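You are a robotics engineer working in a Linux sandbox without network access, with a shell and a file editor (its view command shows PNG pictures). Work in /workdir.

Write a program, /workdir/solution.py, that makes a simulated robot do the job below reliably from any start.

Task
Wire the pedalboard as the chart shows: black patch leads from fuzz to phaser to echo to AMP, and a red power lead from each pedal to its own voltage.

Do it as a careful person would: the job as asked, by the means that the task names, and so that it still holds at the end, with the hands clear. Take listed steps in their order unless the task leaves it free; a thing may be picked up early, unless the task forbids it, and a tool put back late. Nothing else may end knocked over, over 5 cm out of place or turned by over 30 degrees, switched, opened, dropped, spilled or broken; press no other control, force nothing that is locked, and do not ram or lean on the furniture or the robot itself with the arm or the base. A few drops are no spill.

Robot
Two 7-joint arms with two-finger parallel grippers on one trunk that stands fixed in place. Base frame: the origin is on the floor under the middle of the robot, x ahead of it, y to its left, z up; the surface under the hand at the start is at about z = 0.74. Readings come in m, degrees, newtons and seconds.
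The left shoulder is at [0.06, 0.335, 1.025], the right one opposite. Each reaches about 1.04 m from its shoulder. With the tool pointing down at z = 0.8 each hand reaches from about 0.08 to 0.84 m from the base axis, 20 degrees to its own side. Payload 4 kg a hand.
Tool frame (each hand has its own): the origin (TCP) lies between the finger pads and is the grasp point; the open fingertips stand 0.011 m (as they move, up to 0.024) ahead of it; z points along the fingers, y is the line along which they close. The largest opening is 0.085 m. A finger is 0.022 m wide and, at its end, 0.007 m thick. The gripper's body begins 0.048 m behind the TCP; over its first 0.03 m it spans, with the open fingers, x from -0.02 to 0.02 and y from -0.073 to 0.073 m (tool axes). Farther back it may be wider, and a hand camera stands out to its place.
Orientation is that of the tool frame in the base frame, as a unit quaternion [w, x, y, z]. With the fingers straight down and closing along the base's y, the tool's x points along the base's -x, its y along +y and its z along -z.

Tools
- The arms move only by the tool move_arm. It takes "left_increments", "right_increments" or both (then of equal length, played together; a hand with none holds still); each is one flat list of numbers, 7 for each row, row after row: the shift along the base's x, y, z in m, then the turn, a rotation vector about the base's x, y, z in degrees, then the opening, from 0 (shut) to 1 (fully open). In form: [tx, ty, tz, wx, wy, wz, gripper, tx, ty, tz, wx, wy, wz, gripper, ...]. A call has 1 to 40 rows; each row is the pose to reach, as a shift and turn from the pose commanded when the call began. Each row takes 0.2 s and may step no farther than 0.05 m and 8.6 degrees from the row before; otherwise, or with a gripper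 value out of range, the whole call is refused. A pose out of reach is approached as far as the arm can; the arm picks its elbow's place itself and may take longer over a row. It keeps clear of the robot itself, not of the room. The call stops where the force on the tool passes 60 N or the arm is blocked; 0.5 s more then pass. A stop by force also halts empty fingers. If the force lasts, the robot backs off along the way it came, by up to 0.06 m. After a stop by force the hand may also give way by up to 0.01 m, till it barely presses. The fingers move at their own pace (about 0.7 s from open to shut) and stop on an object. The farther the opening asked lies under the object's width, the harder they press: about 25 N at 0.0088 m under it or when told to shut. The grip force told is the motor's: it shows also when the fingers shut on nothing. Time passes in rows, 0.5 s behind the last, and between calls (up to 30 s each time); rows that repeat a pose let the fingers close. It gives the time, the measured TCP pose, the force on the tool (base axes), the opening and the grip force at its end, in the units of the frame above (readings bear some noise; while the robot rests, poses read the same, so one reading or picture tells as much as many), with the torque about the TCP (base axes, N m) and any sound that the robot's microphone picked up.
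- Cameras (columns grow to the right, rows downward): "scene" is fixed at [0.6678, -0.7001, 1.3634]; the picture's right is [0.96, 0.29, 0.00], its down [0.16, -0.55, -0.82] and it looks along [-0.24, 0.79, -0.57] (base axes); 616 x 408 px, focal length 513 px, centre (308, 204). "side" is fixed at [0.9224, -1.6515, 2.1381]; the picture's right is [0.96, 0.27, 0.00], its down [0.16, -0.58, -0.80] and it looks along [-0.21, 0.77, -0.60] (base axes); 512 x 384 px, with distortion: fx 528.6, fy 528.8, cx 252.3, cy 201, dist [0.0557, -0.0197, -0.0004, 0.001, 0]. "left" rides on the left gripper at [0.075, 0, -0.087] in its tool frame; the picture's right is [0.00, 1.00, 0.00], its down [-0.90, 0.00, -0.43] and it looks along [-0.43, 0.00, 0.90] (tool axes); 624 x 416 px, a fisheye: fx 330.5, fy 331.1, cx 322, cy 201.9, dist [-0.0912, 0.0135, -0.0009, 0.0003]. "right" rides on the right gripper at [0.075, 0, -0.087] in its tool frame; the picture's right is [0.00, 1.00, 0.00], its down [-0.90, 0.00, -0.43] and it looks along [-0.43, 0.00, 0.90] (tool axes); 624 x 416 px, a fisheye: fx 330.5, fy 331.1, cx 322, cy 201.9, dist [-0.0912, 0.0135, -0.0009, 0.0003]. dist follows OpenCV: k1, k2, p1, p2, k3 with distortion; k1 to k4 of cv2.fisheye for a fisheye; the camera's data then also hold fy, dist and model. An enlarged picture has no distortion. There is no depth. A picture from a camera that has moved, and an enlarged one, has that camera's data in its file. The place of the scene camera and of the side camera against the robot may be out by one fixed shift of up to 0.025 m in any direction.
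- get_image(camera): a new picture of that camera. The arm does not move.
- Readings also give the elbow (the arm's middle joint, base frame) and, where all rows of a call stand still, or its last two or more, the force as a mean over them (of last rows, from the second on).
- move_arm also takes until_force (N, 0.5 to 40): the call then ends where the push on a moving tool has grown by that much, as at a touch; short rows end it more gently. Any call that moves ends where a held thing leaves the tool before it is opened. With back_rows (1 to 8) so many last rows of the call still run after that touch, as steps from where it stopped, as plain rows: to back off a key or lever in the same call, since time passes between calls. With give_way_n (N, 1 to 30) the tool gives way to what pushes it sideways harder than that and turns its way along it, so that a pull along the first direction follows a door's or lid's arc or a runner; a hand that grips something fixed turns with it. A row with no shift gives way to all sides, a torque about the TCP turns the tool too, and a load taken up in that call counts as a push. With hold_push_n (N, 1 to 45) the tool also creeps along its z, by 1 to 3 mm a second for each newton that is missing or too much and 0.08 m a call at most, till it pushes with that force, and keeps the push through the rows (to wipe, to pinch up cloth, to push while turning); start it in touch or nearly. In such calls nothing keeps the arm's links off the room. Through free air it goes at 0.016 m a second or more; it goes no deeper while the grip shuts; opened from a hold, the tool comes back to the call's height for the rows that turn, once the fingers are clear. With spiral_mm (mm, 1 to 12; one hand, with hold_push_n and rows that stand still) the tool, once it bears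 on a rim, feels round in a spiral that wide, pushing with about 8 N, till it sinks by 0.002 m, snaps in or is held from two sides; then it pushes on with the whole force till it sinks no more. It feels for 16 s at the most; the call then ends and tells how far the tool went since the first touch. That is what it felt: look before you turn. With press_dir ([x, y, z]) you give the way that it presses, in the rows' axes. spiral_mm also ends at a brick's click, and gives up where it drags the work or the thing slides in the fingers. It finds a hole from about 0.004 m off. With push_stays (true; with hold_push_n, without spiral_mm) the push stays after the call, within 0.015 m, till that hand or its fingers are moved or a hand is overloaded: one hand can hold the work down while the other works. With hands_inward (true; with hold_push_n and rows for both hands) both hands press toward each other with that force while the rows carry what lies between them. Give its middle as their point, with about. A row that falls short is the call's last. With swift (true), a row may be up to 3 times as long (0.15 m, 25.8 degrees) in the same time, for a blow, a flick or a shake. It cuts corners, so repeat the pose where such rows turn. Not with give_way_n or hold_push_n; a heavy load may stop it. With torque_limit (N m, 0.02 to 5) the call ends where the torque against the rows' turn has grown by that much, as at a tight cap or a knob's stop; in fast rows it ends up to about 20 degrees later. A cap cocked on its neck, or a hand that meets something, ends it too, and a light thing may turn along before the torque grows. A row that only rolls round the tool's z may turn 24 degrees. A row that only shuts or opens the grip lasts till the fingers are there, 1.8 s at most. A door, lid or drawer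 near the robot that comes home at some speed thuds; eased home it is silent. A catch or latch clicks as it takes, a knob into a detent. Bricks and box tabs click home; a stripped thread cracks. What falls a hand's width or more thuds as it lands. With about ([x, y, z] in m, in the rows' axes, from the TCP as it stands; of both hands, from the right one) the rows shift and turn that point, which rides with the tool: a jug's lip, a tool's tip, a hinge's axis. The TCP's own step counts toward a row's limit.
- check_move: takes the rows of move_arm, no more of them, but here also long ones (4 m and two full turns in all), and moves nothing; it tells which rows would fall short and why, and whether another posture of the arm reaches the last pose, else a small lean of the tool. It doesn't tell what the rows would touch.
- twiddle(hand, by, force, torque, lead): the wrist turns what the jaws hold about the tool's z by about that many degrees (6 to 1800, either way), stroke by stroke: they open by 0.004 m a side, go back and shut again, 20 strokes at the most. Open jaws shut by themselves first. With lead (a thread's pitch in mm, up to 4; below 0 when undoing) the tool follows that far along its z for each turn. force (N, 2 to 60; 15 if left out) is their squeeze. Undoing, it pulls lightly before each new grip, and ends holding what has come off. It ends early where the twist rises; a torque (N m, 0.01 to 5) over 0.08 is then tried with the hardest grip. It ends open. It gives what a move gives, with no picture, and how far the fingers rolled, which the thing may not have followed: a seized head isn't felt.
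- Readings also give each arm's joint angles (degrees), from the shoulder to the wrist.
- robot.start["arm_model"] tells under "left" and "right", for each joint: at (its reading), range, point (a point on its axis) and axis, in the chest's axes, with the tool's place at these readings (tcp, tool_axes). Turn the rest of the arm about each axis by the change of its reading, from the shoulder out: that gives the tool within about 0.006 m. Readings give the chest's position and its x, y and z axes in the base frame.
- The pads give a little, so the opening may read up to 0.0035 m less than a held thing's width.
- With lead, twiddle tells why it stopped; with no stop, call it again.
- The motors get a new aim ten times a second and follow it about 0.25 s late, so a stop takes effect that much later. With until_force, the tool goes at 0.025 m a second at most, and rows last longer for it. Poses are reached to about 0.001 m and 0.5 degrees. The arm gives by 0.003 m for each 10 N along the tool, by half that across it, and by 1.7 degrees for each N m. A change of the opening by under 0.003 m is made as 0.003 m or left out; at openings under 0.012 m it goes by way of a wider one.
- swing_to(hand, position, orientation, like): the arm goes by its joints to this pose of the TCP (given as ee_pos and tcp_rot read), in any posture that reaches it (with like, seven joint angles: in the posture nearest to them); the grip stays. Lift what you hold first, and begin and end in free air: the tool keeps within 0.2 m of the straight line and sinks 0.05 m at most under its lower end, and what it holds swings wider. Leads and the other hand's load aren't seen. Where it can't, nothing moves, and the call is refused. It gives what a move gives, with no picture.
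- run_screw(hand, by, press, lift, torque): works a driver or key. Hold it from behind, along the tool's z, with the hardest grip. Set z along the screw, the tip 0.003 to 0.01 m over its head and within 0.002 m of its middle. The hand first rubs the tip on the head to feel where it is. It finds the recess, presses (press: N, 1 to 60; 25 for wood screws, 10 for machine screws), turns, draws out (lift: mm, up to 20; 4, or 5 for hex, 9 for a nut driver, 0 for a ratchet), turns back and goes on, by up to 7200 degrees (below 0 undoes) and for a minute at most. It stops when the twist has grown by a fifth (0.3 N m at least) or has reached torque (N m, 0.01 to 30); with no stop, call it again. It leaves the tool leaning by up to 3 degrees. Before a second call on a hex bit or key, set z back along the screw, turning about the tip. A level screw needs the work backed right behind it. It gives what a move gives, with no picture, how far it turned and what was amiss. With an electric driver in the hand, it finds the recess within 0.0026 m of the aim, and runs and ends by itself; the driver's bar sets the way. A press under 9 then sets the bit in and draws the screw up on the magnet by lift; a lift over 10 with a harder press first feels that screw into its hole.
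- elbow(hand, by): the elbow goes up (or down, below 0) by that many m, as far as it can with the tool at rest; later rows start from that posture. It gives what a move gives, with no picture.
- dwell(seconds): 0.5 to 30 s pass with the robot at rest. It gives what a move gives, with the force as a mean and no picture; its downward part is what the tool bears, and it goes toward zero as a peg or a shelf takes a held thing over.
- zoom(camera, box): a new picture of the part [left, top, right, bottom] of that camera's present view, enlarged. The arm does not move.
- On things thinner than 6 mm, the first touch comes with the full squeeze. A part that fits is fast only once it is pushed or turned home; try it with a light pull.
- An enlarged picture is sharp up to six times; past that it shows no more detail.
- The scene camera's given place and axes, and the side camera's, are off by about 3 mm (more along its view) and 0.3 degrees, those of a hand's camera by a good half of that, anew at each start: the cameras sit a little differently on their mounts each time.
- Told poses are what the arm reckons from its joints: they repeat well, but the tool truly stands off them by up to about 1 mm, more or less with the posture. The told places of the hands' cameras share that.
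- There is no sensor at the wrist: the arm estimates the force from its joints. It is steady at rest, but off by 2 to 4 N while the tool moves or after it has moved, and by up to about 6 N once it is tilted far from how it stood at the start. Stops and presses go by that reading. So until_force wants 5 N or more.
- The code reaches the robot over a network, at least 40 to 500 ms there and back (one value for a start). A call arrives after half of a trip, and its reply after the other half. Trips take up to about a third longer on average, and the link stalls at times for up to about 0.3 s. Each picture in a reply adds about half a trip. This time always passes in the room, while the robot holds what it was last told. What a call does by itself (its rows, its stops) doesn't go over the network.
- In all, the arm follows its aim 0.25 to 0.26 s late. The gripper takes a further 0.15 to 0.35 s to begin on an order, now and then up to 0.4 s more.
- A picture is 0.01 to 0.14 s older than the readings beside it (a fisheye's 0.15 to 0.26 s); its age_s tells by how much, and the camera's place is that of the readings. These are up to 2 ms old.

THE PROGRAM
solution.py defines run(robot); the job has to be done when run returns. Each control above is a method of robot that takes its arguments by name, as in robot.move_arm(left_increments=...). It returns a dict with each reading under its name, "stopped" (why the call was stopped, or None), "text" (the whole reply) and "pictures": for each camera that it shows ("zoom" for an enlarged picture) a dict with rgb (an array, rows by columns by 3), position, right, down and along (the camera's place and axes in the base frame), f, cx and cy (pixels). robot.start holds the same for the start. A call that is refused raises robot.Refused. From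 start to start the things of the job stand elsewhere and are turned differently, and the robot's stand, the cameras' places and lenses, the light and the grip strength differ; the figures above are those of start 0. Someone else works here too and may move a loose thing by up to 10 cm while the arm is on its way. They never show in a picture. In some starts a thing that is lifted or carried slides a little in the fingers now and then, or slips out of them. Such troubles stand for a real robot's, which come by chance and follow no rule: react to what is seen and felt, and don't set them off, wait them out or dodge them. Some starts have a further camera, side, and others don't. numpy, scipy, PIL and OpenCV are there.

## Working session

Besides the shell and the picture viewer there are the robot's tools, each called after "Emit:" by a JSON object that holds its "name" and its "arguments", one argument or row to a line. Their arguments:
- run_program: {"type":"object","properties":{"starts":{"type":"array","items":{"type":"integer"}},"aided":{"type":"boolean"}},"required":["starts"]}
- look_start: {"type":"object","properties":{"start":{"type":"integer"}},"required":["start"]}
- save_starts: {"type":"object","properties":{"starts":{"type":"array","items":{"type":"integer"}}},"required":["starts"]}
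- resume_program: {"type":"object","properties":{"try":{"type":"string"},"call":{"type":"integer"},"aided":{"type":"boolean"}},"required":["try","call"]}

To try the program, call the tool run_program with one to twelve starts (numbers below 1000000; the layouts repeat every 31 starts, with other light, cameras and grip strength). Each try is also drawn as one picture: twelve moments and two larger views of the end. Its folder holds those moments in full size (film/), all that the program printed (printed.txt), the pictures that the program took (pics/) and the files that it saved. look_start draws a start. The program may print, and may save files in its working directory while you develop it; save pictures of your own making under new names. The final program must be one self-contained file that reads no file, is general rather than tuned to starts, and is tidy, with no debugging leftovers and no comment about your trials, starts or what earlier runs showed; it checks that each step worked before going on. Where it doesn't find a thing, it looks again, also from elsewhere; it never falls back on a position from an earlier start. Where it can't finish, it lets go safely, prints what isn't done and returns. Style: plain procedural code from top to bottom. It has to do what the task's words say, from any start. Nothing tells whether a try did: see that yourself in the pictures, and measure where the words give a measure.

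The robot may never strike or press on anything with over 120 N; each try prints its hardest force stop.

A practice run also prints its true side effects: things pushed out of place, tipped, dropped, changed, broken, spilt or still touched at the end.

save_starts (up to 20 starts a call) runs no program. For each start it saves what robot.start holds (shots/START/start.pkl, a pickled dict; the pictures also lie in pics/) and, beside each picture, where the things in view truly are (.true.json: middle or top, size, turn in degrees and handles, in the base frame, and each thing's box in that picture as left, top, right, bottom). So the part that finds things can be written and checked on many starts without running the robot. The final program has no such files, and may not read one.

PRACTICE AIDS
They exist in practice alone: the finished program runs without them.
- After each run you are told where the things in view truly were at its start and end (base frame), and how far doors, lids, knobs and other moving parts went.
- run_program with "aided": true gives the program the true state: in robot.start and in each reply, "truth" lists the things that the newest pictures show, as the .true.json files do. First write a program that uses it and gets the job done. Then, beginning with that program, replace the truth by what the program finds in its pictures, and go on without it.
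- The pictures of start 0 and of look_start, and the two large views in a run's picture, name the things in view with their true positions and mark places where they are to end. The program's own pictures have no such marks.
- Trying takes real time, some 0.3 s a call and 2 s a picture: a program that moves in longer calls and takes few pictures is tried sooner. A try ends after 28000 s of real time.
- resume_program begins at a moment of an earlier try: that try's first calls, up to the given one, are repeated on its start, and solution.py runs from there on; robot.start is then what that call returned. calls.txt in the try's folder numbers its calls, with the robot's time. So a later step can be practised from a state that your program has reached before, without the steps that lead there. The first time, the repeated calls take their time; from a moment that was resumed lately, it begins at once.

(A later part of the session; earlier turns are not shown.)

```bash
cd /workdir; cat src/e_act.py
```

```text
# ---------------------------------------------------------------- handling a plug

def ready(board, hand):
    return lookout(board, 0.28) if hand == 'right' else (place(board, 0.08, 0.17, 1.03), (board[2], 0, 0))


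def take_turn(robot, job, hand):
    """Have only this hand over the table."""
    if job['working'] == hand:
        return
    if job['working']:
        other = job['working']
        take_posture(robot, other)
        go(robot, other, [ready(job['board'], other), (PARKED[other], (job['board'][2], 0, 0))], 0.0, settle=0)
    go(robot, hand, [ready(job['board'], hand)], 0.0)
    job['working'] = hand


def let_go(robot, hand, gap):
    """Open the fingers and draw them straight up. If a cable holds them, slacken it and twist out of it."""
    if now[hand + '_finger_gap'] < gap - 0.003:
        set_gap(robot, hand, gap)
    position, angles = tool_pose(hand)[0], tool_angles(hand)
    for twist in (30.0, -60.0, 90.0, -120.0):
        idle = np.array(now[hand + '_force'])
        if go(robot, hand, [(position * [1, 1, 0] + max(position[2], TABLE + 0.2) * UP, angles)], gap, step=0.02, settle=0, until_force=9.0):
            return
        if not now['stopped']:
            return
        log('TANGLE', now[hand + '_force'], idle, tool_pose(hand)[0])  #D
        position = tool_pose(hand)[0] + 0.03 * heading(bearing(now[hand + '_force'] - idle))
        position[2], gap, angles = max(position[2] - 0.05, BOX_Z[1] + 0.04), gap + 0.015, angles + [twist, 0, 0]
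        go(robot, hand, [(position, angles)], gap, step=0.02, until_force=SNAG)
    now['tangled'] = True


def holds(hand, width):
    return -0.0036 < now[hand + '_finger_gap'] - width < 0.0016 and now[hand + '_finger_gap'] > 0.0008


def carry(robot, hand, stops):
    """Move what is held through the stops, but not against a cable that has caught."""
    return go(robot, hand, stops, 0.0, step=0.02, turn=7.0, settle=0, until_force=SNAG)


def lay_down(robot, hand, stops, gap):
    """Carry what is held to the last stop and leave it on the table; short of it, if a cable bars the way."""
    (position, angles), start = stops[-1], tool_pose(hand)[0]
    if now[hand + '_finger_gap'] > 0.0008:
        if not carry(robot, hand, stops[:-1] + [(position + 0.012 * UP, angles)]):
            here, angles = tool_pose(hand)[0], tool_angles(hand)
            if np.linalg.norm((position - here)[:2]) > 0.008:
                back = (start - here) * [1, 1, 0]
                carry(robot, hand, [(here + back * 0.06 / max(np.linalg.norm(back), 0.06), angles)])
            position = tool_pose(hand)[0] * [1, 1, 0] + position[2] * UP
        go(robot, hand, [(position, angles)], 0.0, step=0.004, settle=0, until_force=8.0)
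    let_go(robot, hand, gap)


def close_look(robot, hand, plug):
    """The plug as seen from just above, or None if it is no longer there."""
    frame = (*plug['centre'][:2], plug['yaw'] + 90.0)
    picture = zoom_on(robot, hand, place(frame, [-0.06, -0.06, 0.06, 0.06], [-0.045, 0.045] * 2, TABLE))
    plan = make_plan([picture], frame, (-0.065, 0.065), (-0.05, 0.05))
    seen = centre_plug(plan, polish_plug(plan, plug['kind'], plug['centre'], plug['yaw']))
    log('close look', np.round((seen['centre'] - plug['centre']) @ attitude(plug['yaw']) * 1000, 1), round(wrap(seen['yaw'] - plug['yaw']), 1), round(seen['score'], 2), round(plug['score'], 2))  #D
    mark('close', plug=plug, seen=seen)  #D
    return seen if seen['score'] > 0.4 else None


def pinch(robot, grip):
    """Come down from the hover, shut the fingers and tell whether they hold something of the right width."""
    hand, position, angles = grip['hand'], grip['position'], grip['angles']
    if go(robot, hand, [(position + 0.016 * UP, angles)], grip['gap'], step=0.01, until_force=SNAG):
        go(robot, hand, [(position, angles)], grip['gap'], step=0.004, until_force=9.0)
        log('down', np.round((tool_pose(hand)[0] - position) * 1000, 1), now[hand + '_force'], now['stopped'])  #D
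        if tool_pose(hand)[0][2] < position[2] + (0.005 if 'bed' in grip and grip['plug'] else 0.0018):
            set_gap(robot, hand, 0.0)
            log('gap', now[hand + '_finger_gap'], now[hand + '_grasp_force'], now[hand + '_force'])  #D
            return holds(hand, grip['width'])
    return False


def find_socket(picture, board, kind, socket):
    """The board, shifted so that the socket is where the picture shows it between the fingers; None if unseen."""
    cell, half, search = 0.0002, (26 if kind == 'patch' else 23), 45
    z, u = np.mgrid[half + search:-half - search - 1:-1, -half - search:half + search + 1] * cell
    grid = place(board, SOCKETS[socket] + u, 0.0, JACK_Z + z)
    radius = np.hypot(*np.mgrid[-half:half + 1, -half:half + 1]) * cell
    pattern = radius > 0.0038 if kind == 'patch' else abs(radius - 0.00375) < 0.0003
    face = sample(picture, np.float32(picture['rgb']).mean(2), grid)
    match = cv2.matchTemplate(face, cv2.GaussianBlur(np.float32(pattern), (0, 0), 1.5), cv2.TM_CCOEFF_NORMED)
    row, column = np.unravel_index(match.argmax(), match.shape)
    eye = picture['position']
    sight = grid[row + half, column + half] - eye
    shift = eye + sight * (JACK_Z - eye[2]) / sight[2] - place(board, SOCKETS[socket], 0.0, JACK_Z)
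    log('socket', socket, round(float(match.max()), 2), np.round(np.array(on_board((0, 0, board[2]), shift)) * 1000, 1))  #D
    mark('socket', board=board, socket=socket, kind=kind)  #D
    return board + [shift[0], shift[1], 0.0] if match.max() > (0.7 if kind == 'patch' else 0.5) else None


def find_held(picture, grip):
    """The grip, corrected for how the plug has tipped and slid, by the two ends of its barrel; None if unclear."""
    shape, (position, axes), (held, pitch) = PLUGS[grip['kind']], tool_pose(grip['hand']), grip['meant']
    ahead, aside, up = attitude(0.0, pitch) @ axes.T
    slide, dip, side = (g.ravel() for g in np.mgrid[-0.015:0.0151:0.0005, -16:37:2.0, -0.0018:0.0019:0.0006])
    sin, cos = np.sin(np.radians(dip)), np.cos(np.radians(dip))
    lift = np.maximum(BARREL * abs(sin) + shape['radius'] * cos, shape['tip'] * sin + 0.003 * cos) - shape['radius']
    centres = position + axes @ held + np.c_[slide, side, lift] @ [ahead, aside, up]
    axis, top = np.c_[cos, -sin] @ [ahead, up], np.c_[sin, cos] @ [ahead, up]
    tones = np.log(cv2.GaussianBlur(np.float32(picture['rgb']), (0, 0), 1.2) + 20)

    def rim(along, radius=shape['radius'], arc=np.linspace(-0.9, 0.9, 12)[:, None]):
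        points = (centres + along * axis)[:, None] + radius * (np.cos(arc) * top[:, None] + np.sin(arc) * aside)
        return sample(picture, tones, points, np.nan)

    front = rim(0.0136) - rim(0.0146)
    rear = ramp((rim(-0.015) - (rim(-0.0162) + rim(-0.0138)) / 2)[..., 1], 0.0, 0.3).mean(1)
    if grip['kind'] == 'power':
        front, sides = front @ [1, -1, 0], np.array([[-2.1], [2.1]])
        outline = [rim(along, radius, sides) - rim(along - 0.0015, radius + 0.0006, sides) for along, radius in ((-0.0243, 0.0026), (-0.021, 0.0033), (-0.0145, 0.005))]
        rear = 0.6 * rear + 0.4 * ramp(np.hstack(outline) @ [1, -1, 0], 0.0, 0.6).mean(1)
    else:
        front = front.max(2)
    score = np.nan_to_num(np.sqrt(ramp(front, 0.0, 0.5).mean(1) * rear))
    best = (score * (1 - 0.004 * abs(dip) - 10 * abs(slide))).argmax()
    log('held', round(slide[best] * 1000, 1), dip[best], round(score[best], 2), round(rear[best], 2), round(side[best] * 1000, 1))  #D
    found = dict(grip, held=(centres[best] - position) @ axes * [1, 0, 1], angles=(grip['angles'][0], pitch + dip[best], 0.0))
    return found if score[best] > 0.45 else None


def line_up(robot, board, grip, strict):
    """Hold the plug level before its socket. Gives the board and the grip as they are seen there, or None."""
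    hand = grip['hand']
    for look in range(3):
        if not (-10 < grip['angles'][1] < 46 and go(robot, hand, [viewing_stop(board, grip)], 0.0, step=0.012, until_force=SNAG)):
            return None
        position, axes = tool_pose(hand)
        tail = position + axes @ (grip['meant'][0] + [0.042, 0.0, 0.0])
        picture = zoom_on(robot, hand, [tail, place(board, SOCKETS[grip['socket']], 0.0, JACK_Z + 0.022)])
        mark('held', meant=grip['meant'])  #D
        seen = find_held(picture, grip) or (None if strict else grip)
        if not (seen and holds(hand, grip['width'])):
            return None
        grip, tipped = seen, abs(seen['angles'][1] - grip['angles'][1]) > 5
        found = find_socket(picture, board, grip['kind'], grip['socket'])
        if found is not None and not tipped:
            return found, grip
    return None


def rock(robot, hand, centre, inward, shift, turn, gap):
    """Shift and turn the aim while the held plug, with centre on its axis, is rocked about that axis."""
    position, axes = tool_pose(hand)
    angles = []
    for side in (10.0, -10.0):
        twist = Rotation.from_rotvec(side * inward, degrees=True).as_matrix()
        if reach_margin(hand, centre + twist @ (position - centre), twist @ axes) > 0.002:
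            angles += [side / 2, side, side / 2, 0.0]
    angles = angles or [0.0, 0.0]
    shares = np.arange(1, len(angles) + 1) / len(angles)
    rows = [float(x) for t, a in zip(shares, angles) for x in (*(t * shift), *(t * turn + a * inward), gap / OPENING)]
    return note(robot.move_arm(**{hand + '_increments': rows}, about=[float(x) for x in centre - position]))


def press(robot, hand, centre, inward, travel, limit, gap):
    """Push a plug inward in short steps, rocking it where it binds, up to a snap or the end of the travel.

    The arm yields under the push; the aim makes up for that and gives way to side forces, so the plug stays
    straight. Gives how far the hand went."""
    (start, axes), idle, width = tool_pose(hand), np.array(now[hand + '_force']), now[hand + '_finger_gap']
    slope = np.tan(np.radians(tool_angles(hand)[1]))
    aim, relief, load = np.zeros(3), np.zeros(3), np.zeros(3)
    gone, stalls = 0.0, 0
    while not now['snapped'] and gone < travel and stalls < 4 and (gap or now[hand + '_finger_gap'] > width - 0.0004):
        force, lag = -load @ inward, aim @ inward - gone
        step = np.clip(min((limit - force) / 2200, limit / 1500 - lag), 0.0, 0.003 if force < 4.0 else 0.002)
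        side = load + force * inward
        relief = np.clip(relief + 0.0002 * side * ramp(np.linalg.norm(side), 2.0, 5.0), -0.0025, 0.0025)
        shift = (aim @ inward + step) * inward + relief + slope * max(lag, 0.0) * UP - aim
        turn = np.clip(Rotation.from_matrix(axes @ tool_pose(hand)[1].T).as_rotvec(degrees=True), -0.7, 0.7) * (force > 4.0)
        if force > 7.0 or lag > 0.0045:
            reply = rock(robot, hand, centre + gone * inward, inward, shift, turn, gap)
        else:
            reply = nudge(robot, hand, shift, gap, rows=2, turn=turn)
        aim, before = aim + shift, gone
        gone, load = (tool_pose(hand)[0] - start) @ inward, now[hand + '_force'] - idle
        stalls = stalls + 1 if step < 0.001 and gone - before < 0.0006 else 0
        log('   push aim %.1f gone %.1f F %.1f' % (aim @ inward * 1000, gone * 1000, -load @ inward), np.round(load @ attitude(bearing(inward)) * [1, 1, -1], 1)[1:], now[hand + '_finger_gap'], np.round(relief * 1000, 1), 'SNAP' * now['snapped'])  #D
        if reply['stopped']:
            return gone
    if aim @ inward - gone > 0.0015:
        nudge(robot, hand, tool_pose(hand)[0] - start - aim, gap)
    return gone


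def push_home(robot, board, grip, depth):
    """Close the fingers behind the barrel of a plug that stands in its socket, and push it till it snaps."""
    hand, shape, inward = grip['hand'], PLUGS[grip['kind']], heading(board[2])
    full, gap = shape['tip'] - BARREL, shape['cable'] + 0.0015
    for limit in (16.0, 22.0):
        log('BOOT', round(depth, 4))  #D
        position, angles = socket_stop(board, grip, depth - 0.034)
        set_gap(robot, hand, 0.022)
        go(robot, hand, [(position, angles), (position - 0.009 * UP, angles)], 0.022, step=0.006, until_force=SNAG)
        set_gap(robot, hand, gap)
        centre = place(board, SOCKETS[grip['socket']], shape['tip'] - depth + 0.034, JACK_Z)
        press(robot, hand, centre, inward, full - depth + 0.016, limit, gap)
        if now['snapped']:
            return True
        depth -= 0.004
    return False


def insert(robot, board, grip, rise):
    """Work the plug into its socket. Gives 'home', 'out' (it is before the socket again) or 'stuck'."""
    hand, tip, inward = grip['hand'], PLUGS[grip['kind']]['tip'], heading(board[2])
    full, depth, now['snapped'] = tip - BARREL, -0.005, False
    go(robot, hand, [socket_stop(board, grip, depth, rise)], 0.0, step=0.01, until_force=SNAG)
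    centre = place(board, SOCKETS[grip['socket']], tip - depth, JACK_Z + rise)
    depth += press(robot, hand, centre, inward, full + 0.010, 14.0, 0.0)
    if not now['snapped'] and (grip['kind'] == 'power' or depth < 0.4 * full):
        log('PULL', round(depth, 4))  #D
        return 'out' if carry(robot, hand, [socket_stop(board, grip, -0.012, rise)]) or depth < 0.003 else 'stuck'
    return 'home' if now['snapped'] or push_home(robot, board, grip, min(depth, full - 0.004)) else 'stuck'


def take(robot, grip):
    """Go above the grip's place, look closely at its plug and pinch. Gives the grip as it is held, or None."""
    hand, plug = grip['hand'], grip['plug']
    arrived = go(robot, hand, grip_stops(grip)[:1], grip['gap'])
    seen = arrived and plug and close_look(robot, hand, plug)
    if seen:
        grip = take_grip(dict(grip, plug=seen), seen['centre'] - grip['rest'] * heading(seen['yaw']), seen['yaw'] + grip['turn'])
    if arrived and (seen or 'socket' not in grip) and pinch(robot, grip):
        return grip
    let_go(robot, hand, grip['gap'])
    return None


def connect(robot, job, grip):
    """Take the plug, carry it to its socket and push it home; else put it back. Gives what became of it."""
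    hand, board = grip['hand'], job['board']
    grip = take(robot, grip)
    if not grip:
        return 'missed'
    position, axes = tool_pose(hand)
    grip['held'] = (grip['plug']['centre'] - position) @ axes * [1, 0, 1]
    grip['meant'] = grip['held'], grip['angles'][1]
    way = carry_stops(board, grip)
    arrived = carry(robot, hand, way[:-1]) and holds(hand, grip['width'])
    log('carried', arrived, now[hand + '_finger_gap'], now[hand + '_force'], now[hand + '_joint angles'])  #D
    for rise in (0.0, -0.0025, 0.0025, -0.005) if arrived else ():
        seen = line_up(robot, board, grip, strict=grip['kind'] == 'power' and job['view'] < 4)
        if not seen:
            break
        board, grip = seen
        result = insert(robot, board, grip, rise)
        if result != 'out':
            let_go(robot, hand, grip['width'] + 0.009)
            return result
    above = tool_pose(hand)[0] * [1, 1, 0] + max(way[-2][0][2], tool_pose(hand)[0][2]) * UP
    lifted = tool_pose(hand)[0][2] > way[0][0][2] + 0.02
    lay_down(robot, hand, [(above, tool_angles(hand)), way[1]] * int(lifted) + [way[0]], grip['gap'])
    return 'out'


# ---------------------------------------------------------------- the job

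def search_board(robot, job):
    """Look for the board afresh, with the right hand out of the fixed camera's way."""
    for spot, yaw in (((0.40, -0.30, 1.20), 0.0), ((0.36, -0.02, 1.20), 45.0), ((0.30, -0.62, 1.16), 0.0)):
        go(robot, 'right', [(np.array(spot), (yaw, 10, 0))], 0.0)
        board, score = spot_board([note(robot.get_image(camera=c))['pictures'][c] for c in ('scene', 'right')])
        log('search', board, score)  #D
        if score > 2.0:
            job['board'] = board
            return


def survey(robot, job):
    """Look down on the table; update the board's pose and give the plan, or None if the board isn't found."""
    take_turn(robot, job, 'right')
    take_posture(robot, 'right')
    for attempt in range(4):
        board = job['board']
        go(robot, 'right', [lookout(board, (0.28, 0.22, 0.33)[(job['view'] + attempt) % 3])], 0.0)
        pictures = [zoom_on(robot, 'right', place(board, [a, a, b, b], [-0.11, 0.31] * 2, [BOX_Z[1], TABLE] * 2))
                    for a, b in ((-0.09, 0.3), (0.22, 0.61))]
        fitted, match = fit_board(pictures, board)
        log('survey', np.round(fitted, 4), round(match, 2), now['clock'])  #D
        if match < 0.2:
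            search_board(robot, job)
            continue
        job['board'] = fitted
        if np.hypot(*(fitted - board)[:2]) < 0.03:
            mark('survey', board=fitted, seated=job['seated'], earlier=job['earlier'], mates=job['mates'], table=job['table'])  #D
            return make_plan(pictures, fitted, (-0.1, 0.64), (-0.03, 0.34))
    return None


def check_seats(robot, job):
    """Survey the table, and strike off the sockets that are seen to be empty from two sides. Gives the plan."""
    suspects = [(kind, sockets, socket) for kind in PLUGS for sockets in job['seated'][kind] for socket in sockets]
    for look in range(2):
        plan = survey(robot, job)
        if plan is None:
            return None
        suspects = [(kind, sockets, socket) for kind, sockets, socket in suspects
                    if seat_score(plan, job['board'], kind, socket, socket in job['stuck']) < 0.3]
        if not suspects:
            break
        log('SUSPECT', [s[2] for s in suspects])  #D
        job['view'] += 1
    for kind, sockets, socket in suspects:
        sockets.remove(socket)
        job['stuck'].pop(socket, None)
        job['mates'].pop(socket, None)
    return plan


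def read_table(job, plan):
    """The leads of each kind, each with how sure their pairing is. Adds to the plan where there is room."""
    job['table'] = job['table'] or table_outline(plan)
    map_hidden(plan, filled(job))
    found, leads, plugs = {}, [], []
    for kind in PLUGS:
        seen = find_plugs(plan, job['table'], kind)
        found[kind] = find_leads(plan, job['table'], kind, seen, job['seated'][kind], job['earlier'][kind], job['mates'])
        job['earlier'][kind] = [np.array([end['centre'] for end in lead['ends']]) for lead in found[kind][0]
                                if all(end and 'socket' not in end for end in lead['ends'])]
        leads += found[kind][0]
        plugs += [plug for plug in seen if plug['score'] > 0.6 or any(is_end(plug, lead) for lead in leads)]
    map_room(plan, leads, plugs)
    map_overhead(plan, leads, filled(job))
    return found


def plug_one_end(robot, job, grips, done):
    """Try the first of the plugging grips that the arm can follow. Tells whether there was one."""
    refusals = []
    for grip in grips:
        sort = (grip['hand'], grip['socket'], grip['plug']['yaw'])
        if refusals.count(sort) == 3:
            continue
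        take_turn(robot, job, grip['hand'])
        way, home = carry_stops(job['board'], grip), socket_stop(job['board'], grip, PLUGS[grip['kind']]['tip'] - BARREL + 0.006)
        log('try', grip['hand'], grip['socket'], np.int32(np.array(on_board(job['board'], grip['plug']['centre'])) * 1000), grip['angles'][1:], grip['lean'], 'gap', round(grip['gap'], 4), 'retreat', round(grip['retreat'], 3), round(grip['cost'], 1), 'landing' in grip and (np.int32(np.array(on_board(job['board'], grip['landing'][0])) * 1000), int(wrap(grip['landing'][1] - job['board'][2])), grip['slant']))  #D
        if can_follow(robot, grip['hand'], grip_stops(grip) + way[:2] + way[-2:] + [home]):
            result = connect(robot, job, grip)
            log({'home': 'SEATED', 'out': 'FAILED', 'missed': 'FAILED', 'stuck': 'STUCK'}[result], grip['socket'], now['clock'])  #D
            if result in ('missed', 'out'):
                job['failed'] += [grip['plug']['centre']] * (2 if result == 'out' and done else 1)
            else:
                done.append(grip['socket'])
                job['mates'] = {s: spot for s, spot in job['mates'].items() if s not in done}
                if 'landing' in grip:
                    job['mates'][grip['socket']] = grip['landing'][0]
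                if result == 'stuck':
                    job['stuck'][grip['socket']] = dict(grip, pushes=0)
            return True
        refusals.append(sort)
    return False


def best_shifts(job, plan, ends, leads, connections):
    """The best ways to lay one of the ends where it can be seen and taken, clear of the connections."""
    grips = sorted((grip for lead, end in ends for grip in shifting_grips(job, plan, lead, end, leads)), key=lambda grip: grip['cost'])
    shifts, spots = [], []
    for grip in grips:
        spot = (grip['hand'], grip['rest'], grip['yaw'], grip['turn'])
        if spots.count(spot) < 2 and len(spots) < 24:
            spots.append(spot)
            shifts += filter(None, [lay_stops(job, plan, grip, connections)])
    return sorted(shifts, key=lambda shift: shift['cost'])


def shift_one_end(robot, job, shifts):
    """Carry out the first of the shifts that the arm can follow. Tells whether there was one."""
    for shift in shifts[:8]:
        take_turn(robot, job, shift['hand'])
        log('SHIFT', shift['hand'], np.int32(np.array(on_board(job['board'], shift['point'])) * 1000), np.round(shift['angles']), shift['rest'], 'to', np.int32(np.array(on_board(job['board'], shift['bed'])) * 1000), int(wrap(shift['bed_yaw'] - job['board'][2])), round(shift['cost'], 1))  #D
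        if can_follow(robot, shift['hand'], grip_stops(shift) + shift['stops']):
            job['failed'].append(shift['point'])
            if take(robot, shift):
                lay_down(robot, shift['hand'], shift['stops'], shift['gap'])
                plug = shift['lead']['ends'][shift['end']]
                for pair in job['earlier'][plug['kind']] if plug else ():
                    pair[np.all(pair == plug['centre'], axis=1)] = shift['bed']
                if 'socket' in shift['lead']['ends'][0]:
                    job['mates'][shift['lead']['ends'][0]['socket']] = shift['bed']
            return True
    return False


def loose(leads):
    return [lead for lead in leads if lead['ends'][0] and 'socket' not in lead['ends'][0]]


def make_way(robot, job, plan, found, sockets, grips):
    """Lay aside a plug of a loose lead that the connection would cover altogether. Tells whether one was moved.

    Left alone are the lead of the first grip, which is used now, and patch leads that can be taken as they lie."""
    leads = found['patch'][0] + found['power'][0]
    spared = [grip['lead'] for k, grip in enumerate(grips) if k == 0 or grip['kind'] == 'patch']
    for lead in loose(leads):
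        if not any(lead is other for other in spared) and exposure(job['board'], lead, made(job) + [sockets]) > 0.6:
            log('WAY')  #D
            ends = [(lead, end) for end, plug in enumerate(lead['ends'])
                    if plug and plug['score'] > 0.6 and failures(job, plug['centre']) < 2]
            shifts = best_shifts(job, plan, ends, leads, [*WIRING['patch'], *made(job), sockets])
            if shift_one_end(robot, job, [s for s in shifts if s['cost'] < 16 and (s['plug'] or pinned(plan, lead))]):
                return True
    return False


def push_again(robot, job, grip):
    """Give a plug that stopped short in its socket another push."""
    hand, board, depth = grip['hand'], job['board'], 0.4 * (PLUGS[grip['kind']]['tip'] - BARREL)
    take_turn(robot, job, hand)
    grip['pushes'], now['snapped'] = grip['pushes'] + 1, False
    if go(robot, hand, [socket_stop(board, grip, depth - 0.034, rise) for rise in (0.10, 0.05)], 0.022) and push_home(robot, board, grip, depth):
        del job['stuck'][grip['socket']]
    let_go(robot, hand, 0.022)


def next_step(robot, job, plan, kind, index, attempt):
    """Bring a connection one step on: make way for it, plug in one end, or lay a plug where it can be taken."""
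    found, sockets, done = read_table(job, plan), WIRING[kind][index], job['seated'][kind][index]
    leads, margin = found[kind]
    log('leads', [(round(l['cost'], 1), [e and (e.get('socket') or (*np.int32(np.array(on_board(job['board'], e['centre'])) * 1000).tolist(), int(wrap(e['yaw'] - job['board'][2])), round(float(e['score']), 2))) for e in l['ends']]) for l in leads], round(margin, 1))  #D
    if done:
        lead = next(lead for lead in leads if lead['ends'][0] and lead['ends'][0].get('socket') == done[0])
        ends, unsure = [(lead, 1)], margin < 3.0 or lead['ends'][1] is None
        if unsure and attempt == 0:
            log('UNSURE')  #D
            return
        grips = [] if unsure and attempt < 4 else plugging_grips(job, plan, lead['ends'][1], sockets[sockets[0] == done[0]])
    else:
        ends = list(itertools.product(loose(leads), (0, 1)))
        grips = [grip for lead in loose(leads) for order in (sockets, sockets[::-1]) for grip in first_end_grips(job, plan, lead, *order)]
    grips = sorted((grip for grip in grips if grip['retreat'] < 0.025 or attempt > 3), key=lambda grip: grip['cost'])
    if not done and attempt < 3 and make_way(robot, job, plan, found, sockets, grips):
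        return
    if plug_one_end(robot, job, grips, done):
        return
    if not shift_one_end(robot, job, best_shifts(job, plan, ends, found['patch'][0] + found['power'][0], made(job))):
        job['failed'] += [lead['ends'][end]['centre'] for lead, end in ends if lead['ends'][end]]
        log('NOTHING TO DO')  #D


def wire(robot, job):
    """Work through the connections in the chart's order. One that won't go is left till the others are made."""
    connections = [(kind, index) for kind in WIRING for index in range(3)]
    tries = dict.fromkeys(connections, 0)
    for step in range(80):
        plan = None if now['tangled'] else check_seats(robot, job)
        unmade = [c for c in connections if len(job['seated'][c[0]][c[1]]) < 2 and tries[c] < 20]
        stuck = [grip for grip in job['stuck'].values() if grip['pushes'] < 2]
        if plan is None or not unmade + stuck:
            return
        if stuck:
            push_again(robot, job, stuck[0])
            continue
        kind, index = min(unmade, key=lambda c: tries[c] // 14)
        before = len(filled(job)) - len(job['stuck'])
        next_step(robot, job, plan, kind, index, tries[kind, index])
        progress = len(filled(job)) - len(job['stuck']) > before
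        tries[kind, index] = 0 if progress else tries[kind, index] + 1
        job['view'] = 0 if progress else job['view'] + 1


def run(robot):
    note(robot.start)
    for hand in SHOULDER:
        lenses[hand] = mount(hand, robot.start['pictures'][hand])
    board, score = spot_board([robot.start['pictures'][camera] for camera in ('scene', 'left', 'right')])
    job = {'board': board, 'table': None, 'working': None, 'view': 0, 'failed': [], 'stuck': {}, 'mates': {},
           'seated': {kind: [[], [], []] for kind in WIRING}, 'earlier': {kind: [] for kind in WIRING}}
    try:
        for hand in ('left', 'right'):
            take_posture(robot, hand)
            true_camera(robot, hand)
            if hand == 'left':
                go(robot, hand, [(PARKED[hand], (board[2], 0, 0))], 0.0, settle=0)
        if score < 2.0:
            search_board(robot, job)
        wire(robot, job)
    except robot.Refused as refusal:
        print('The robot refused a move:', refusal)
        let_go(robot, job['working'] or 'right', 0.024)
    missing = [socket for socket in SOCKETS if socket not in filled(job) or socket in job['stuck']]
    print('Not plugged home: ' + ', '.join(missing) if missing else 'All six leads are connected.')
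```

```bash
cd /workdir; cat src/d_plan.py
```

```text
# ---------------------------------------------------------------- choosing a grip

def beneath(points):
    return points * [1, 1, 0] + (TABLE + 0.005) * UP


def map_room(plan, leads, plugs):
    """Add to the plan the places taken by cables and plugs, and how far each place is from them."""
    taken = np.uint8(np.maximum(plan['patch'], plan['power']) > 0.45)
    hanging = [lead['path'][k:k + 2] for lead in leads if lead['path'] is not None
               for k in np.flatnonzero(lead['path'][:-1, 2] > TABLE + 0.009)]
    for piece in hanging:
        paint(plan, taken, piece, 9, 0)
    for piece in hanging:
        paint(plan, taken, beneath(piece), 4, 1)
    for plug in plugs:
        shape = PLUGS[plug['kind']]
        paint(plan, taken, beneath(plug_line(plug, -0.010, 0.011)), int(2000 * shape['radius']) - 1, 1)
        paint(plan, taken, beneath(plug_line(plug, BARREL, shape['tip'] - 0.002)), 5, 1)
    plan.update(plugs=plugs, taken=taken, room=ndimage.distance_transform_edt(taken == 0) / 1000)


def without(plan, lead):
    """The plan with the room that there will be once the lead is lifted."""
    taken = plan['taken'].copy()
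    paint(plan, taken, lead['path'], 11, 0)
    for plug in filter(None, lead['ends']):
        paint(plan, taken, plug_line(plug, -TAIL, PLUGS[plug['kind']]['tip']), 19, 0)
    return dict(plan, room=ndimage.distance_transform_edt(taken == 0) / 1000)


def map_overhead(plan, leads, sockets):
    """Add to the plan what a plug may lie under (cables, seated plugs, the board's edge) and the finished loops."""
    board = plan['frame']
    points = [lead['path'] for lead in leads if lead['path'] is not None]
    points += [place(board, SOCKETS[socket], np.arange(0.0, 0.045, 0.005), JACK_Z) for socket in sockets]
    edge = [place(board, np.arange(-0.03, 0.5, 0.005), 0.012, BOX_Z[0])]
    loops = [lead['path'] for lead in leads if all(end and 'socket' in end for end in lead['ends'])]
    plan.update(overhead=np.vstack(points + edge), loops=spatial.cKDTree(np.vstack(loops + edge)[:, :2]))


def pinned(plan, lead):
    """Whether a loose lead runs under more than one finished loop, so that a plug of it can't be carried over them."""
    under = plan['loops'].query(lead['path'][:, :2])[0] < 0.006
    return 'socket' not in lead['ends'][0] and np.sum(under[1:] & ~under[:-1]) > 2


def way_out(plan, plug):
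    """How far the plug must be drawn back so that it lifts nothing with its front."""
    tip = PLUGS[plug['kind']]['tip']
    behind, across, _ = ((plan['overhead'] - plug['centre']) @ attitude(plug['yaw'])).T
    crossing = (abs(across) < 0.007) & (behind < 0.0) & (-behind < tip + 0.004)
    return np.max(tip + 0.012 + behind[crossing], initial=0.0)


def room_at(plan, points):
    return read(plan, 'room', beneath(points))


def finger_room(plan, position, axes, gap):
    """How far the nearest cable or plug is from the middle of either fingertip."""
    x, y = np.meshgrid(np.linspace(-0.009, 0.009, 5), [-gap / 2 - 0.0035, gap / 2 + 0.0035])
    return room_at(plan, position + np.c_[x.ravel(), y.ravel(), np.full(10, FINGERTIP)] @ axes.T).min()


def hand_shape(gap):
    """Points on the outside of the gripper and its camera, in the tool frame."""
    z = np.linspace(FINGERTIP, -0.1, 22)
    levels = [-0.1, -0.068, -0.027, -0.013, FINGERTIP]
    x = np.interp(z, levels, [0.042, 0.022, 0.016, 0.012, 0.011])
    y = np.interp(z, levels, [0.045, 0.067, gap / 2 + 0.032, gap / 2 + 0.014, gap / 2 + 0.007])
    camera = [(a, b, c) for a, c in ((0.098, -0.072), (0.075, -0.082), (0.055, -0.09)) for b in (-0.025, 0, 0.025)]
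    return np.vstack([np.c_[a * x, b * y, z] for a in (-1, 1) for b in (-1, 0, 1)] + [camera])


def board_room(job, position, axes, gap):
    """How far the hand, coming down from above, stays from the board, its knobs and the seated plugs."""
    solids = [(-0.03, 0.498, -0.12, 0.011, BOX_Z[0]), (-0.016, 0.484, -0.1, 0.0, BOX_Z[1]),
              (-0.005, 0.473, -0.1, -0.02, BOX_Z[1] + 0.017), (-0.1, 0.6, -0.4, -0.11, 1.06)]
    solids += [(SOCKETS[s] - 0.007, SOCKETS[s] + 0.007, 0.0, 0.042, JACK_Z + 0.007) for s in filled(job)]
    points = position + hand_shape(gap) @ axes.T
    u, v = on_board(job['board'], points)
    u0, u1, v0, v1, top = np.array(solids).T[..., None]
    return np.max([u0 - u, u - u1, v0 - v, v - v1, points[:, 2] - top], axis=0).min()


def filled(job):
    return [socket for kind in PLUGS for sockets in job['seated'][kind] for socket in sockets]


def failures(job, point):
    return sum(np.linalg.norm(point - earlier) < 0.012 for earlier in job['failed'])


def grip_pose(point, angles, gap, ahead, floor):
    """Where the TCP stands to take a thing lying along the yaw, with the fingertips that far above the table."""
    axes = attitude(*angles)
    lowest = min((axes @ (x, y, FINGERTIP))[2] for x in (-0.011, 0.011) for y in (-gap / 2 - 0.007, gap / 2 + 0.007))
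    upward = -attitude(angles[0], 0.0, angles[2])[:, 2]
    position = point + ahead * heading(angles[0])
    return position + upward * (TABLE + floor - lowest - position[2]) / upward[2]


def holding(held, centre, angles):
    """The stop at which a point held in the tool frame comes to a place."""
    return centre - attitude(*angles) @ held, tuple(angles)


def worst_reach(hand, stops):
    """The smallest reach margin along a way, also counting the room left in the wrist's last joint."""
    margin = np.inf
    for (start, first), (end, last) in zip(stops, stops[1:]):
        first, last = (np.array([wound_yaw(hand, p, a[0]), *a[1:]]) for p, a in ((start, first), (end, last)))
        for t in np.linspace(0, 1, 2 + int(np.linalg.norm(end - start) / 0.05)):
            position, angles = start + t * (end - start), first + t * (last - first)
            twist = abs(angles[0] - middle_yaw(hand, position))
            margin = min(margin, reach_margin(hand, position, attitude(*angles)), 0.002 * (172.0 - twist))
            if margin < 0:
                return margin
    return margin


def socket_stop(board, grip, depth, rise=0.0):
    """The stop at which the held plug's tip is that deep in its socket."""
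    centre = place(board, SOCKETS[grip['socket']], PLUGS[grip['kind']]['tip'] - depth, JACK_Z + rise)
    return holding(grip['held'], centre, (board[2], grip['angles'][1], grip['lean']))


def stand_off(board, grip, rise):
    return socket_stop(board, grip, PLUGS[grip['kind']]['tip'] - STAND_OFF, rise)


def viewing_stop(board, grip):
    """Before the socket, where the barrel's front shows against the board's dark edge but the pin hides nothing."""
    rise = 0.036 * np.tan(np.radians(48.0 - grip['angles'][1])) - 0.030
    return stand_off(board, grip, np.clip(rise, -0.008, 0.02 if grip['kind'] == 'power' else 0.002))


def take_grip(grip, point, yaw):
    """The grip, set on a point of a lead that runs along the yaw."""
    angles = (yaw, *grip['angles'][1:])
    position = grip_pose(point, angles, grip['gap'], grip['ahead'], grip['floor'])
    return dict(grip, angles=angles, position=position, held=(point - position) @ attitude(*angles))


def grip_stops(grip):
    return [(grip['position'] + HOVER * UP, grip['angles']), (grip['position'], grip['angles'])]


def hoist_stops(board, grip):
    """Up till the whole lead hangs free, then down so that its other plug comes to lie on its bed."""
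    centre, yaw = grip['landing']
    shape, angles = PLUGS[grip['kind']], (board[2], 28.0, 0.0)
    start = grip['plug']['centre'] - grip['retreat'] * heading(grip['angles'][0])
    foot = centre + (shape['tip'] - 0.006) * heading(yaw) + shape['droop'] * heading(board[2])
    slant = grip['slant'] * (foot - start)
    stops = [holding(grip['held'], start + 0.6 * slant + 0.19 * UP, grip['angles']),
             holding(grip['held'], start + slant + HOIST * UP, angles)]
    for back, height in ((0.0, HOIST), (0.0, shape['hang'] - 0.005), (0.48, shape['hang'] - 0.04), (0.8, 0.215), (1.0, 0.145)):
        stops.append(holding(grip['held'], foot - back * shape['sweep'] * heading(yaw) + height * UP, angles))
    return stops + [stand_off(board, grip, 0.07)]


def carry_stops(board, grip):
    """From the table to just before the socket: drawn clear, lifted, hoisted if the lead is loose, across and down."""
    clear = grip['position'] - grip['retreat'] * heading(grip['angles'][0])
    stops = [(clear + 0.002 * UP, grip['angles']), (clear + (JACK_Z + CARRY - TABLE - 0.006) * UP, grip['angles'])]
    stops += hoist_stops(board, grip) if 'landing' in grip else []
    return stops + [stand_off(board, grip, CARRY), viewing_stop(board, grip)]


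def fit_fingers(job, plan, grip, point, yaw, least_room):
    """The grip set on the point with the opening that has most room, and a cost for its tightness; or None."""
    options = []
    for play, tightness in ((0.011, 0.0), (0.0075, 1.0), (0.005, 2.5)):
        fitted = take_grip(dict(grip, gap=grip['width'] + play), point, yaw)
        axes = attitude(*fitted['angles'])
        room = finger_room(plan, fitted['position'], axes, fitted['gap'])
        if room >= least_room and board_room(job, fitted['position'], axes, fitted['gap']) > 0.003:
            options.append(dict(fitted, cost=tightness + 2 * ramp(room, 0.007, 0.004) + 12 * ramp(room, 0.004, 0.0)))
            if room > 0.0055:
                break
    return min(options, key=lambda option: option['cost'], default=None)


def plugging_grips(job, plan, plug, socket):
    """The ways to take a plug so that it can go straight into the socket, each with a cost."""
    if not plug or within(job['table'], plug['centre']) < 0.0 or failures(job, plug['centre']) % 3 == 2:
        return []
    shape, board, grips = PLUGS[plug['kind']], job['board'], []
    common = {'kind': plug['kind'], 'plug': plug, 'socket': socket, 'width': 2 * shape['radius'], 'floor': 0.0007,
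              'rest': 0.0, 'turn': 0, 'retreat': way_out(plan, plug)}
    for pitch, roll, back in itertools.product((8, 15, 0, 22, 29, -6), (0, -5, 5), (0.0, 0.005)):
        front = FINGERTIP * np.sin(np.radians(pitch)) + 0.011 * np.cos(np.radians(pitch))
        grip = dict(common, angles=(0, pitch, roll), ahead=BARREL - 0.004 - front - back)
        grip = fit_fingers(job, plan, grip, plug['centre'], plug['yaw'], 0.0042)
        if not grip or board_room(job, carry_stops(board, dict(grip, lean=0))[0][0], attitude(*grip['angles']), grip['gap']) < 0.002:
            continue
        cost = grip['cost'] + 0.06 * abs(pitch - 10) + 0.3 * abs(roll) + 150 * back + 40 * grip['retreat']
        cost += 2.5 * failures(job, plug['centre']) + 4 * ramp(plug['score'], 0.65, 0.4)
        cost += 1.5 * ramp(plan['loops'].query(plug['centre'][:2])[0], 0.05, 0.02)
        for hand in SHOULDER:
            for lean in (0, -12, 12):
                option = dict(grip, hand=hand, lean=lean)
                home = socket_stop(board, option, shape['tip'] - BARREL + 0.008)
                margin = worst_reach(hand, grip_stops(option) + carry_stops(board, option) + [home])
                if margin > 0.004:
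                    extra = 0.1 * abs(lean) + 2.5 * ramp(margin, 0.035, 0.004) + (1.5 if hand == 'left' else 0)
                    grips.append(dict(option, cost=cost + extra))
                if margin > 0.03:
                    break
    return grips


def turning(path):
    return wrap(np.diff(bearing(np.diff(path, axis=0)))).sum()


def clear_of(board, connections, points):
    """How far points are from where these leads will hang, or from where their plugs will bar the hand."""
    x, spots = np.linspace(-1, 1, 41), [(-1.0, -1.0)]
    for sockets in connections:
        low, high = min(SOCKETS[s] for s in sockets), max(SOCKETS[s] for s in sockets)
        sag = min(np.sqrt(0.136 ** 2 - (high - low) ** 2 / 4), 0.11) if high > low else 0.0
        for share in (1.0, 0.7, 0.4) if high - low < 0.14 else (1.0,):
            spots += zip((low + high + x * (high - low)) / 2, 0.045 + share * sag * (1 - x * x) ** 0.7)
        spots += itertools.product((low, high), (0.02, 0.04, 0.062))
    return spatial.cKDTree(spots).query(np.stack(on_board(board, points), -1))[0]


def made(job):
    return [sockets for kind in PLUGS for sockets in job['seated'][kind] if sockets]


def exposure(board, lead, connections):
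    """How surely these connections will leave neither plug of a loose lead where it can be taken, from 0 to 1."""
    centres, fronts = (np.array([plug['centre'] + ahead * heading(plug['yaw']) for plug in lead['ends'] if plug])
                       for ahead in (0.0, 0.022))
    return np.max([ramp(clear_of(board, connections, centres), 0.04, 0.02), ramp(clear_of(board, connections, fronts), 0.03, 0.012),
                   ramp(on_board(board, centres)[1], 0.064, 0.054)], axis=0).min()


def bed_costs(job, plan, centres, yaws, connections):
    """How badly plugs would lie at these places: crowded, near an edge or the board, covered or hard to reach."""
    board = job['board']
    along, across = (g.reshape(-1, 1, 1) for g in np.meshgrid((-0.025, -0.012, 0.0, 0.012, 0.025), (-0.012, 0.0, 0.012)))
    bed = centres + along * heading(yaws) + across * heading(yaws + 90.0)
    (u, v), room = on_board(board, bed), room_at(plan, bed)
    cost = 5 * ramp(room.min(0), 0.016, 0.0) + 5 * ramp(room, 0.03, 0.0).mean(0) + 12 * ramp(clear_of(board, connections, centres), 0.04, 0.02)
    cost += 10 * ramp(within(job['table'], bed).min(0), 0.04, 0.0) + 10 * ramp(v.min(0), 0.075, 0.03) + 4 * ramp(u.max(0), 0.51, 0.53)
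    spans = {hand: np.linalg.norm((centres - 0.04 * heading(yaws) - SHOULDER[hand])[:, :2], axis=1) for hand in SHOULDER}
    return cost + np.minimum(6 * ramp(abs(spans['right'] - 0.485), 0.2, 0.25), 2.5 + 6 * ramp(spans['left'], 0.64, 0.7))


def landings(job, plan, lead, socket, other):
    """Beds for the plug of a hoisted lead that is to go to the other socket, best first, each with its cost."""
    board = job['board']
    u, v, turn = (g.ravel() for g in np.meshgrid(np.arange(-0.03, 0.53, 0.01), np.arange(0.07, 0.26, 0.01), np.arange(-135, 136, 15)))
    centres, yaws = place(board, u, v, TABLE + 0.006), board[2] + turn
    bends = centres - 0.15 * heading(yaws)
    strain = np.linalg.norm(bends - place(board, SOCKETS[socket], 0.15, TABLE + 0.006), axis=1)
    near = (strain < 0.13) & (np.hypot(u - SOCKETS[socket], v - 0.04) < 0.25)
    cost = bed_costs(job, without(plan, lead), centres[near], yaws[near], made(job))
    cost += 4 * ramp(strain[near], 0.06, 0.13) + 2 * ramp(abs(turn[near]), 90, 135) + 2 * ramp(within(job['table'], bends[near]), 0.0, -0.05)
    trail = centres[near] - np.reshape([0.04, 0.06, 0.08, 0.10], (-1, 1, 1)) * heading(yaws[near])
    cost += [5.0, 3.0, 2.0, 1.0] @ ramp(clear_of(board, made(job), trail), 0.025, 0.01)
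    to_left = np.sum((place(board, SOCKETS[socket], 0.0, TABLE) - centres[near]) * heading(yaws[near] + 90.0), 1)
    cost += 5 * ramp(to_left * np.sign(SOCKETS[other] - SOCKETS[socket]), 0.04, 0.0)
    return [(cost[i], (centres[near][i], yaws[near][i])) for i in np.argsort(cost)[:400]]


def hoisting(board, grip, beds):
    """The grip with the best of the beds that the arm can serve, or None."""
    for cost, landing in beds:
        option = dict(grip, landing=landing, slant=1.0, cost=grip['cost'] + cost)
        if worst_reach(grip['hand'], hoist_stops(board, option)[2:]) > 0.01:
            for slant in (0.0, 0.3, 0.6, 1.0, 1.4):
                if worst_reach(grip['hand'], carry_stops(board, dict(option, slant=slant))[1:5]) > 0.004:
                    return dict(option, slant=slant)
    return None


def is_end(plug, lead):
    return any(plug is end for end in lead['ends'])


def burdened(plan, lead):
    """Whether a plug of another lead lies across this lead's cable, and might be lifted with it."""
    return any(np.linalg.norm(lead['path'] - plug['centre'], axis=1).min() < 0.015 for plug in plan['plugs'] if not is_end(plug, lead))


def first_end_grips(job, plan, lead, socket, other):
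    """The ways to hoist a loose lead by either end and plug that into the socket. Leads soon covered cost less."""
    board, kind, grips = job['board'], lead['ends'][0]['kind'], []
    urgency = 3 * exposure(board, lead, made(job) + list(WIRING[kind][:2])) - 8 * on_board(board, lead['path'])[1].mean()
    urgency += 3 * exposure(board, lead, made(job) + [(socket, other)]) * (kind == 'power') - 2.5 * burdened(plan, lead)
    beds = landings(job, plan, lead, socket, other)
    for plug in lead['ends']:
        options = sorted(plugging_grips(job, plan, plug, socket), key=lambda grip: grip['cost'])
        grips += [hoisting(board, grip, beds) for hand in SHOULDER for grip in [g for g in options if g['hand'] == hand][:3]]
    return [dict(grip, lead=lead, cost=grip['cost'] - urgency) for grip in grips if grip]


def lead_points(lead, end):
    """Places to take hold of a lead near one end: point, yaw toward that end, way on to the barrel, thickness."""
    plug, points = lead['ends'][end], []
    kind = next(e for e in lead['ends'] if e)['kind']
    if plug:
        spots = [(-0.004, 2 * PLUGS[kind]['radius']), (-0.012, 2 * PLUGS[kind]['radius']), (0.029, 0.0063)]
        points = [(plug['centre'] + s * heading(plug['yaw']), plug['yaw'], -s, width) for s, width in spots]
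    path = lead['path'] if end == 0 else lead['path'][::-1]
    for k in range(3, len(path) - 3, 2):
        rest = TAIL + 0.005 * k
        if path[k, 2] < TABLE + 0.006 and abs(turning(path[k - 3:k + 4])) < 50 and rest < 0.24:
            points.append((path[k] * [1, 1, 0] + (TABLE + 0.002) * UP, bearing(path[k - 2] - path[k + 2]), rest, PLUGS[kind]['cable']))
    return points


def shifting_grips(job, plan, lead, end, leads):
    """The ways to take hold of a lead so as to lay one of its plugs somewhere better, each with a cost."""
    others = np.vstack([np.zeros((1, 3))] + [other['path'] for other in leads if other is not lead and other['path'] is not None])
    plug, grips = lead['ends'][end], []
    common = {'lead': lead, 'end': end, 'retreat': way_out(plan, plug) if plug else 0.0}
    for point, yaw, rest, width in lead_points(lead, end):
        thick = width > 0.01
        if within(job['table'], point) < 0.006:
            continue
        risk = 0.0 if thick else 6 * ramp(np.linalg.norm((others - point)[:, :2], axis=1).min(), 0.012, 0.006)
        risk += 6 * (rest < 0 and plug['kind'] == 'power') + 100 * common['retreat'] * (rest < TAIL)
        for turn, (pitch, roll) in itertools.product((0, 180), TILTS):
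            grip = dict(common, angles=(0, pitch, roll), ahead=-FINGERTIP * np.sin(np.radians(pitch)), width=width, rest=rest, yaw=yaw,
                        point=point, turn=turn, floor=0.0005 if thick and not roll else -0.0007, plug=plug if rest < TAIL else None)
            grip = fit_fingers(job, plan, grip, point, yaw + turn, 0.0) if thick or not roll else None
            for hand in SHOULDER if grip else ():
                margin = worst_reach(hand, grip_stops(grip))
                cost = grip['cost'] + risk + 30 * abs(rest) + 0.03 * abs(pitch) + 0.08 * abs(roll) + 0.002 * turn
                cost += 2.5 * failures(job, point) + 1.5 * ramp(margin, 0.03, 0.004) + (0.7 if hand == 'left' else 0)
                if margin > 0.004:
                    grips.append(dict(grip, hand=hand, cost=cost))
    return grips


def lay_choices(board, grip):
    """Places for the gripped point, with the yaws that its plug gets there: turned by the hand, or trailing."""
    turns = np.arange(-120, 121, 20) if grip['plug'] else [0]
    u, v, turn = (g.ravel() for g in np.meshgrid(np.arange(0.04, 0.55, 0.012), np.arange(0.062, 0.28, 0.012), turns))
    points = place(board, u, v, grip['point'][2])
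    if grip['plug']:
        return points, grip['yaw'] + turn
    lead, end = grip['lead'], grip['end']
    back = (lead['ends'][end]['centre'] if lead['ends'][end] else lead['path'][-end]) - points
    taut = np.linalg.norm(back[:, :2], axis=1) > grip['rest'] + 0.015
    taut &= abs(wrap(bearing(back) - grip['yaw'])) < 120
    return points[taut], bearing(back[taut])


def lay_stops(job, plan, grip, connections):
    """The stops that lay the gripped plug on a free part of the table, clear of the connections, and their cost."""
    board, mate = job['board'], grip['lead']['ends'][1 - grip['end']]
    points, yaws = lay_choices(board, grip)
    centres, turn, shift = points + grip['rest'] * heading(yaws), wrap(yaws - grip['yaw']), points - grip['point']
    distance = np.linalg.norm(shift, axis=1)
    cost = bed_costs(job, plan, centres, yaws, connections) + 3 * ramp(room_at(plan, points), 0.012, 0.0)
    cost += 8 * ramp(within(job['table'], points), 0.025, 0.0) + 2 * ramp(abs(wrap(yaws - board[2])), 120, 180)
    cost += 16 * distance + 0.02 * abs(turn) + 6 * ramp(distance, 0.04, 0.02)
    for other in plan['plugs']:
        if other is not grip['lead']['ends'][grip['end']]:
            offset = other['centre'] - grip['point']
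            nearest = np.clip(shift @ offset / (distance ** 2 + 1e-9), 0, 1)[:, None] * shift
            cost += 3 * ramp(np.linalg.norm(offset - nearest, axis=1), 0.025, 0.012)
    way = grip['point'] + np.linspace(0.0, 1.0, 24)[:, None, None] * shift
    crossing = plan['loops'].query(way[..., :2], distance_upper_bound=0.008)[0].min(0) < 0.008
    cost += crossing * (2 + 8 * pinned(plan, grip['lead']) if grip['plug'] else 100)
    if mate:
        span = np.linalg.norm(points - 0.03 * heading(yaws) - mate['centre'] + 0.05 * heading(mate['yaw']), axis=1)
        cost += (300 if 'socket' in mate else 40) * np.maximum(span - (CABLE - 0.05 - max(grip['rest'], 0.0)), 0)
    clear = grip['position'] - grip['retreat'] * heading(grip['yaw']) + 0.003 * UP
    lift = (0.055 if grip['plug'] else 0.02 if grip['lead']['ends'][grip['end']] else 0.04 + 0.5 * grip['rest']) * UP
    for i in np.argsort(cost)[:min(300, np.sum(cost < 100))]:
        angles = (grip['angles'][0] + turn[i], grip['angles'][1], 0.0)
        goal = holding(grip['held'], points[i] + 0.002 * UP, angles)[0]
        stops = [(clear, grip['angles']), (clear + lift, grip['angles']), (goal + lift, angles), (goal, angles)]
        if min(board_room(job, p, attitude(*a), grip['gap']) for p, a in stops) > 0.002 and worst_reach(grip['hand'], stops) > 0.006:
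            return dict(grip, stops=stops, bed=centres[i], bed_yaw=yaws[i], cost=grip['cost'] + cost[i])
    return None
```

```bash
cd /workdir/dev; python sv.py raw 036_start3105 14 55 88; python lg.py '036_start3105' | head -60
```

```text
036_start3105  | 14:FUZZOUT@147,76 | 55:PHASERIN@215,148 | 88:way@408,107/4>216,145 | 104:way@226,69/4>480,143 | 119:PHASEROUT@103,213 | 164:ECHOIN@273,104 | 197:ECHOOUT@174,103 THUD211 go!211 FAILED[213] | 218:way@284,153/4>228,180 | 234:way@460,145/12>508,146 | 247:shift@132,85/40>89,103(c32) go!251 high | 255:N | 258:shift@133,98/60>104,105(c21) | 270:AMP@154,71 go!281 go!286 FAILED[288] | 291:shift@165,81/12>209,146(c12) | 305:ECHOOUT@210,153 go!317 FAILED[325] | 328:AMP@211,154 go!337 FAILED[344] | 347:shift@211,167/12>174,122 | 360:AMP@182,125 go!368 FAILED[374] | 377:AMP@185,124 THUD389 go!389 FAILED[391] search[397] | 400:N | 403:way@222,98/12>436,191 | 419:SUPPLY9V@309,67 | 449:FUZZ9V@170,101 | 479:way@235,141/12>437,187 | 495:way@438,195/4>463,100 chk! | 495:way@438,195/4>463,100 go!503 | 510:way@404,73/4>348,167(c11) high | 524:PHASER18V@366,160 go!532 FAILED[537] | 540:PHASER18V@378,141 go!548 FAILED[553] | 556:SUPPLY18V@486,95 chk! | 556:SUPPLY18V@486,95 chk! | 556:SUPPLY18V@486,95 chk! | 556:PHASER18V@486,95 chk! | 556:PHASER18V@486,95 chk! | 556:PHASER18V@486,95 chk! | 556:shift@486,91/4>451,98(c14) chk! | 556:shift@416,85/12>448,85(c14) | 578:PHASER18V@452,81 r33 go!586 FAILED[591] | 594:SUPPLY18V@469,98 go!602 FAILED[607] | 610:SUPPLY18V@467,97 go!618 FAILED[623] | 626:shift@361,118/50>411,108(c12) go!632 | 640:SUPPLY18V@506,82 r33 go!649 FAILED[653] | 658:shift@468,126/60>435,90(c14) | 671:shift@489,43/12>459,86 | 687:SUPPLY18V@479,97 
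```

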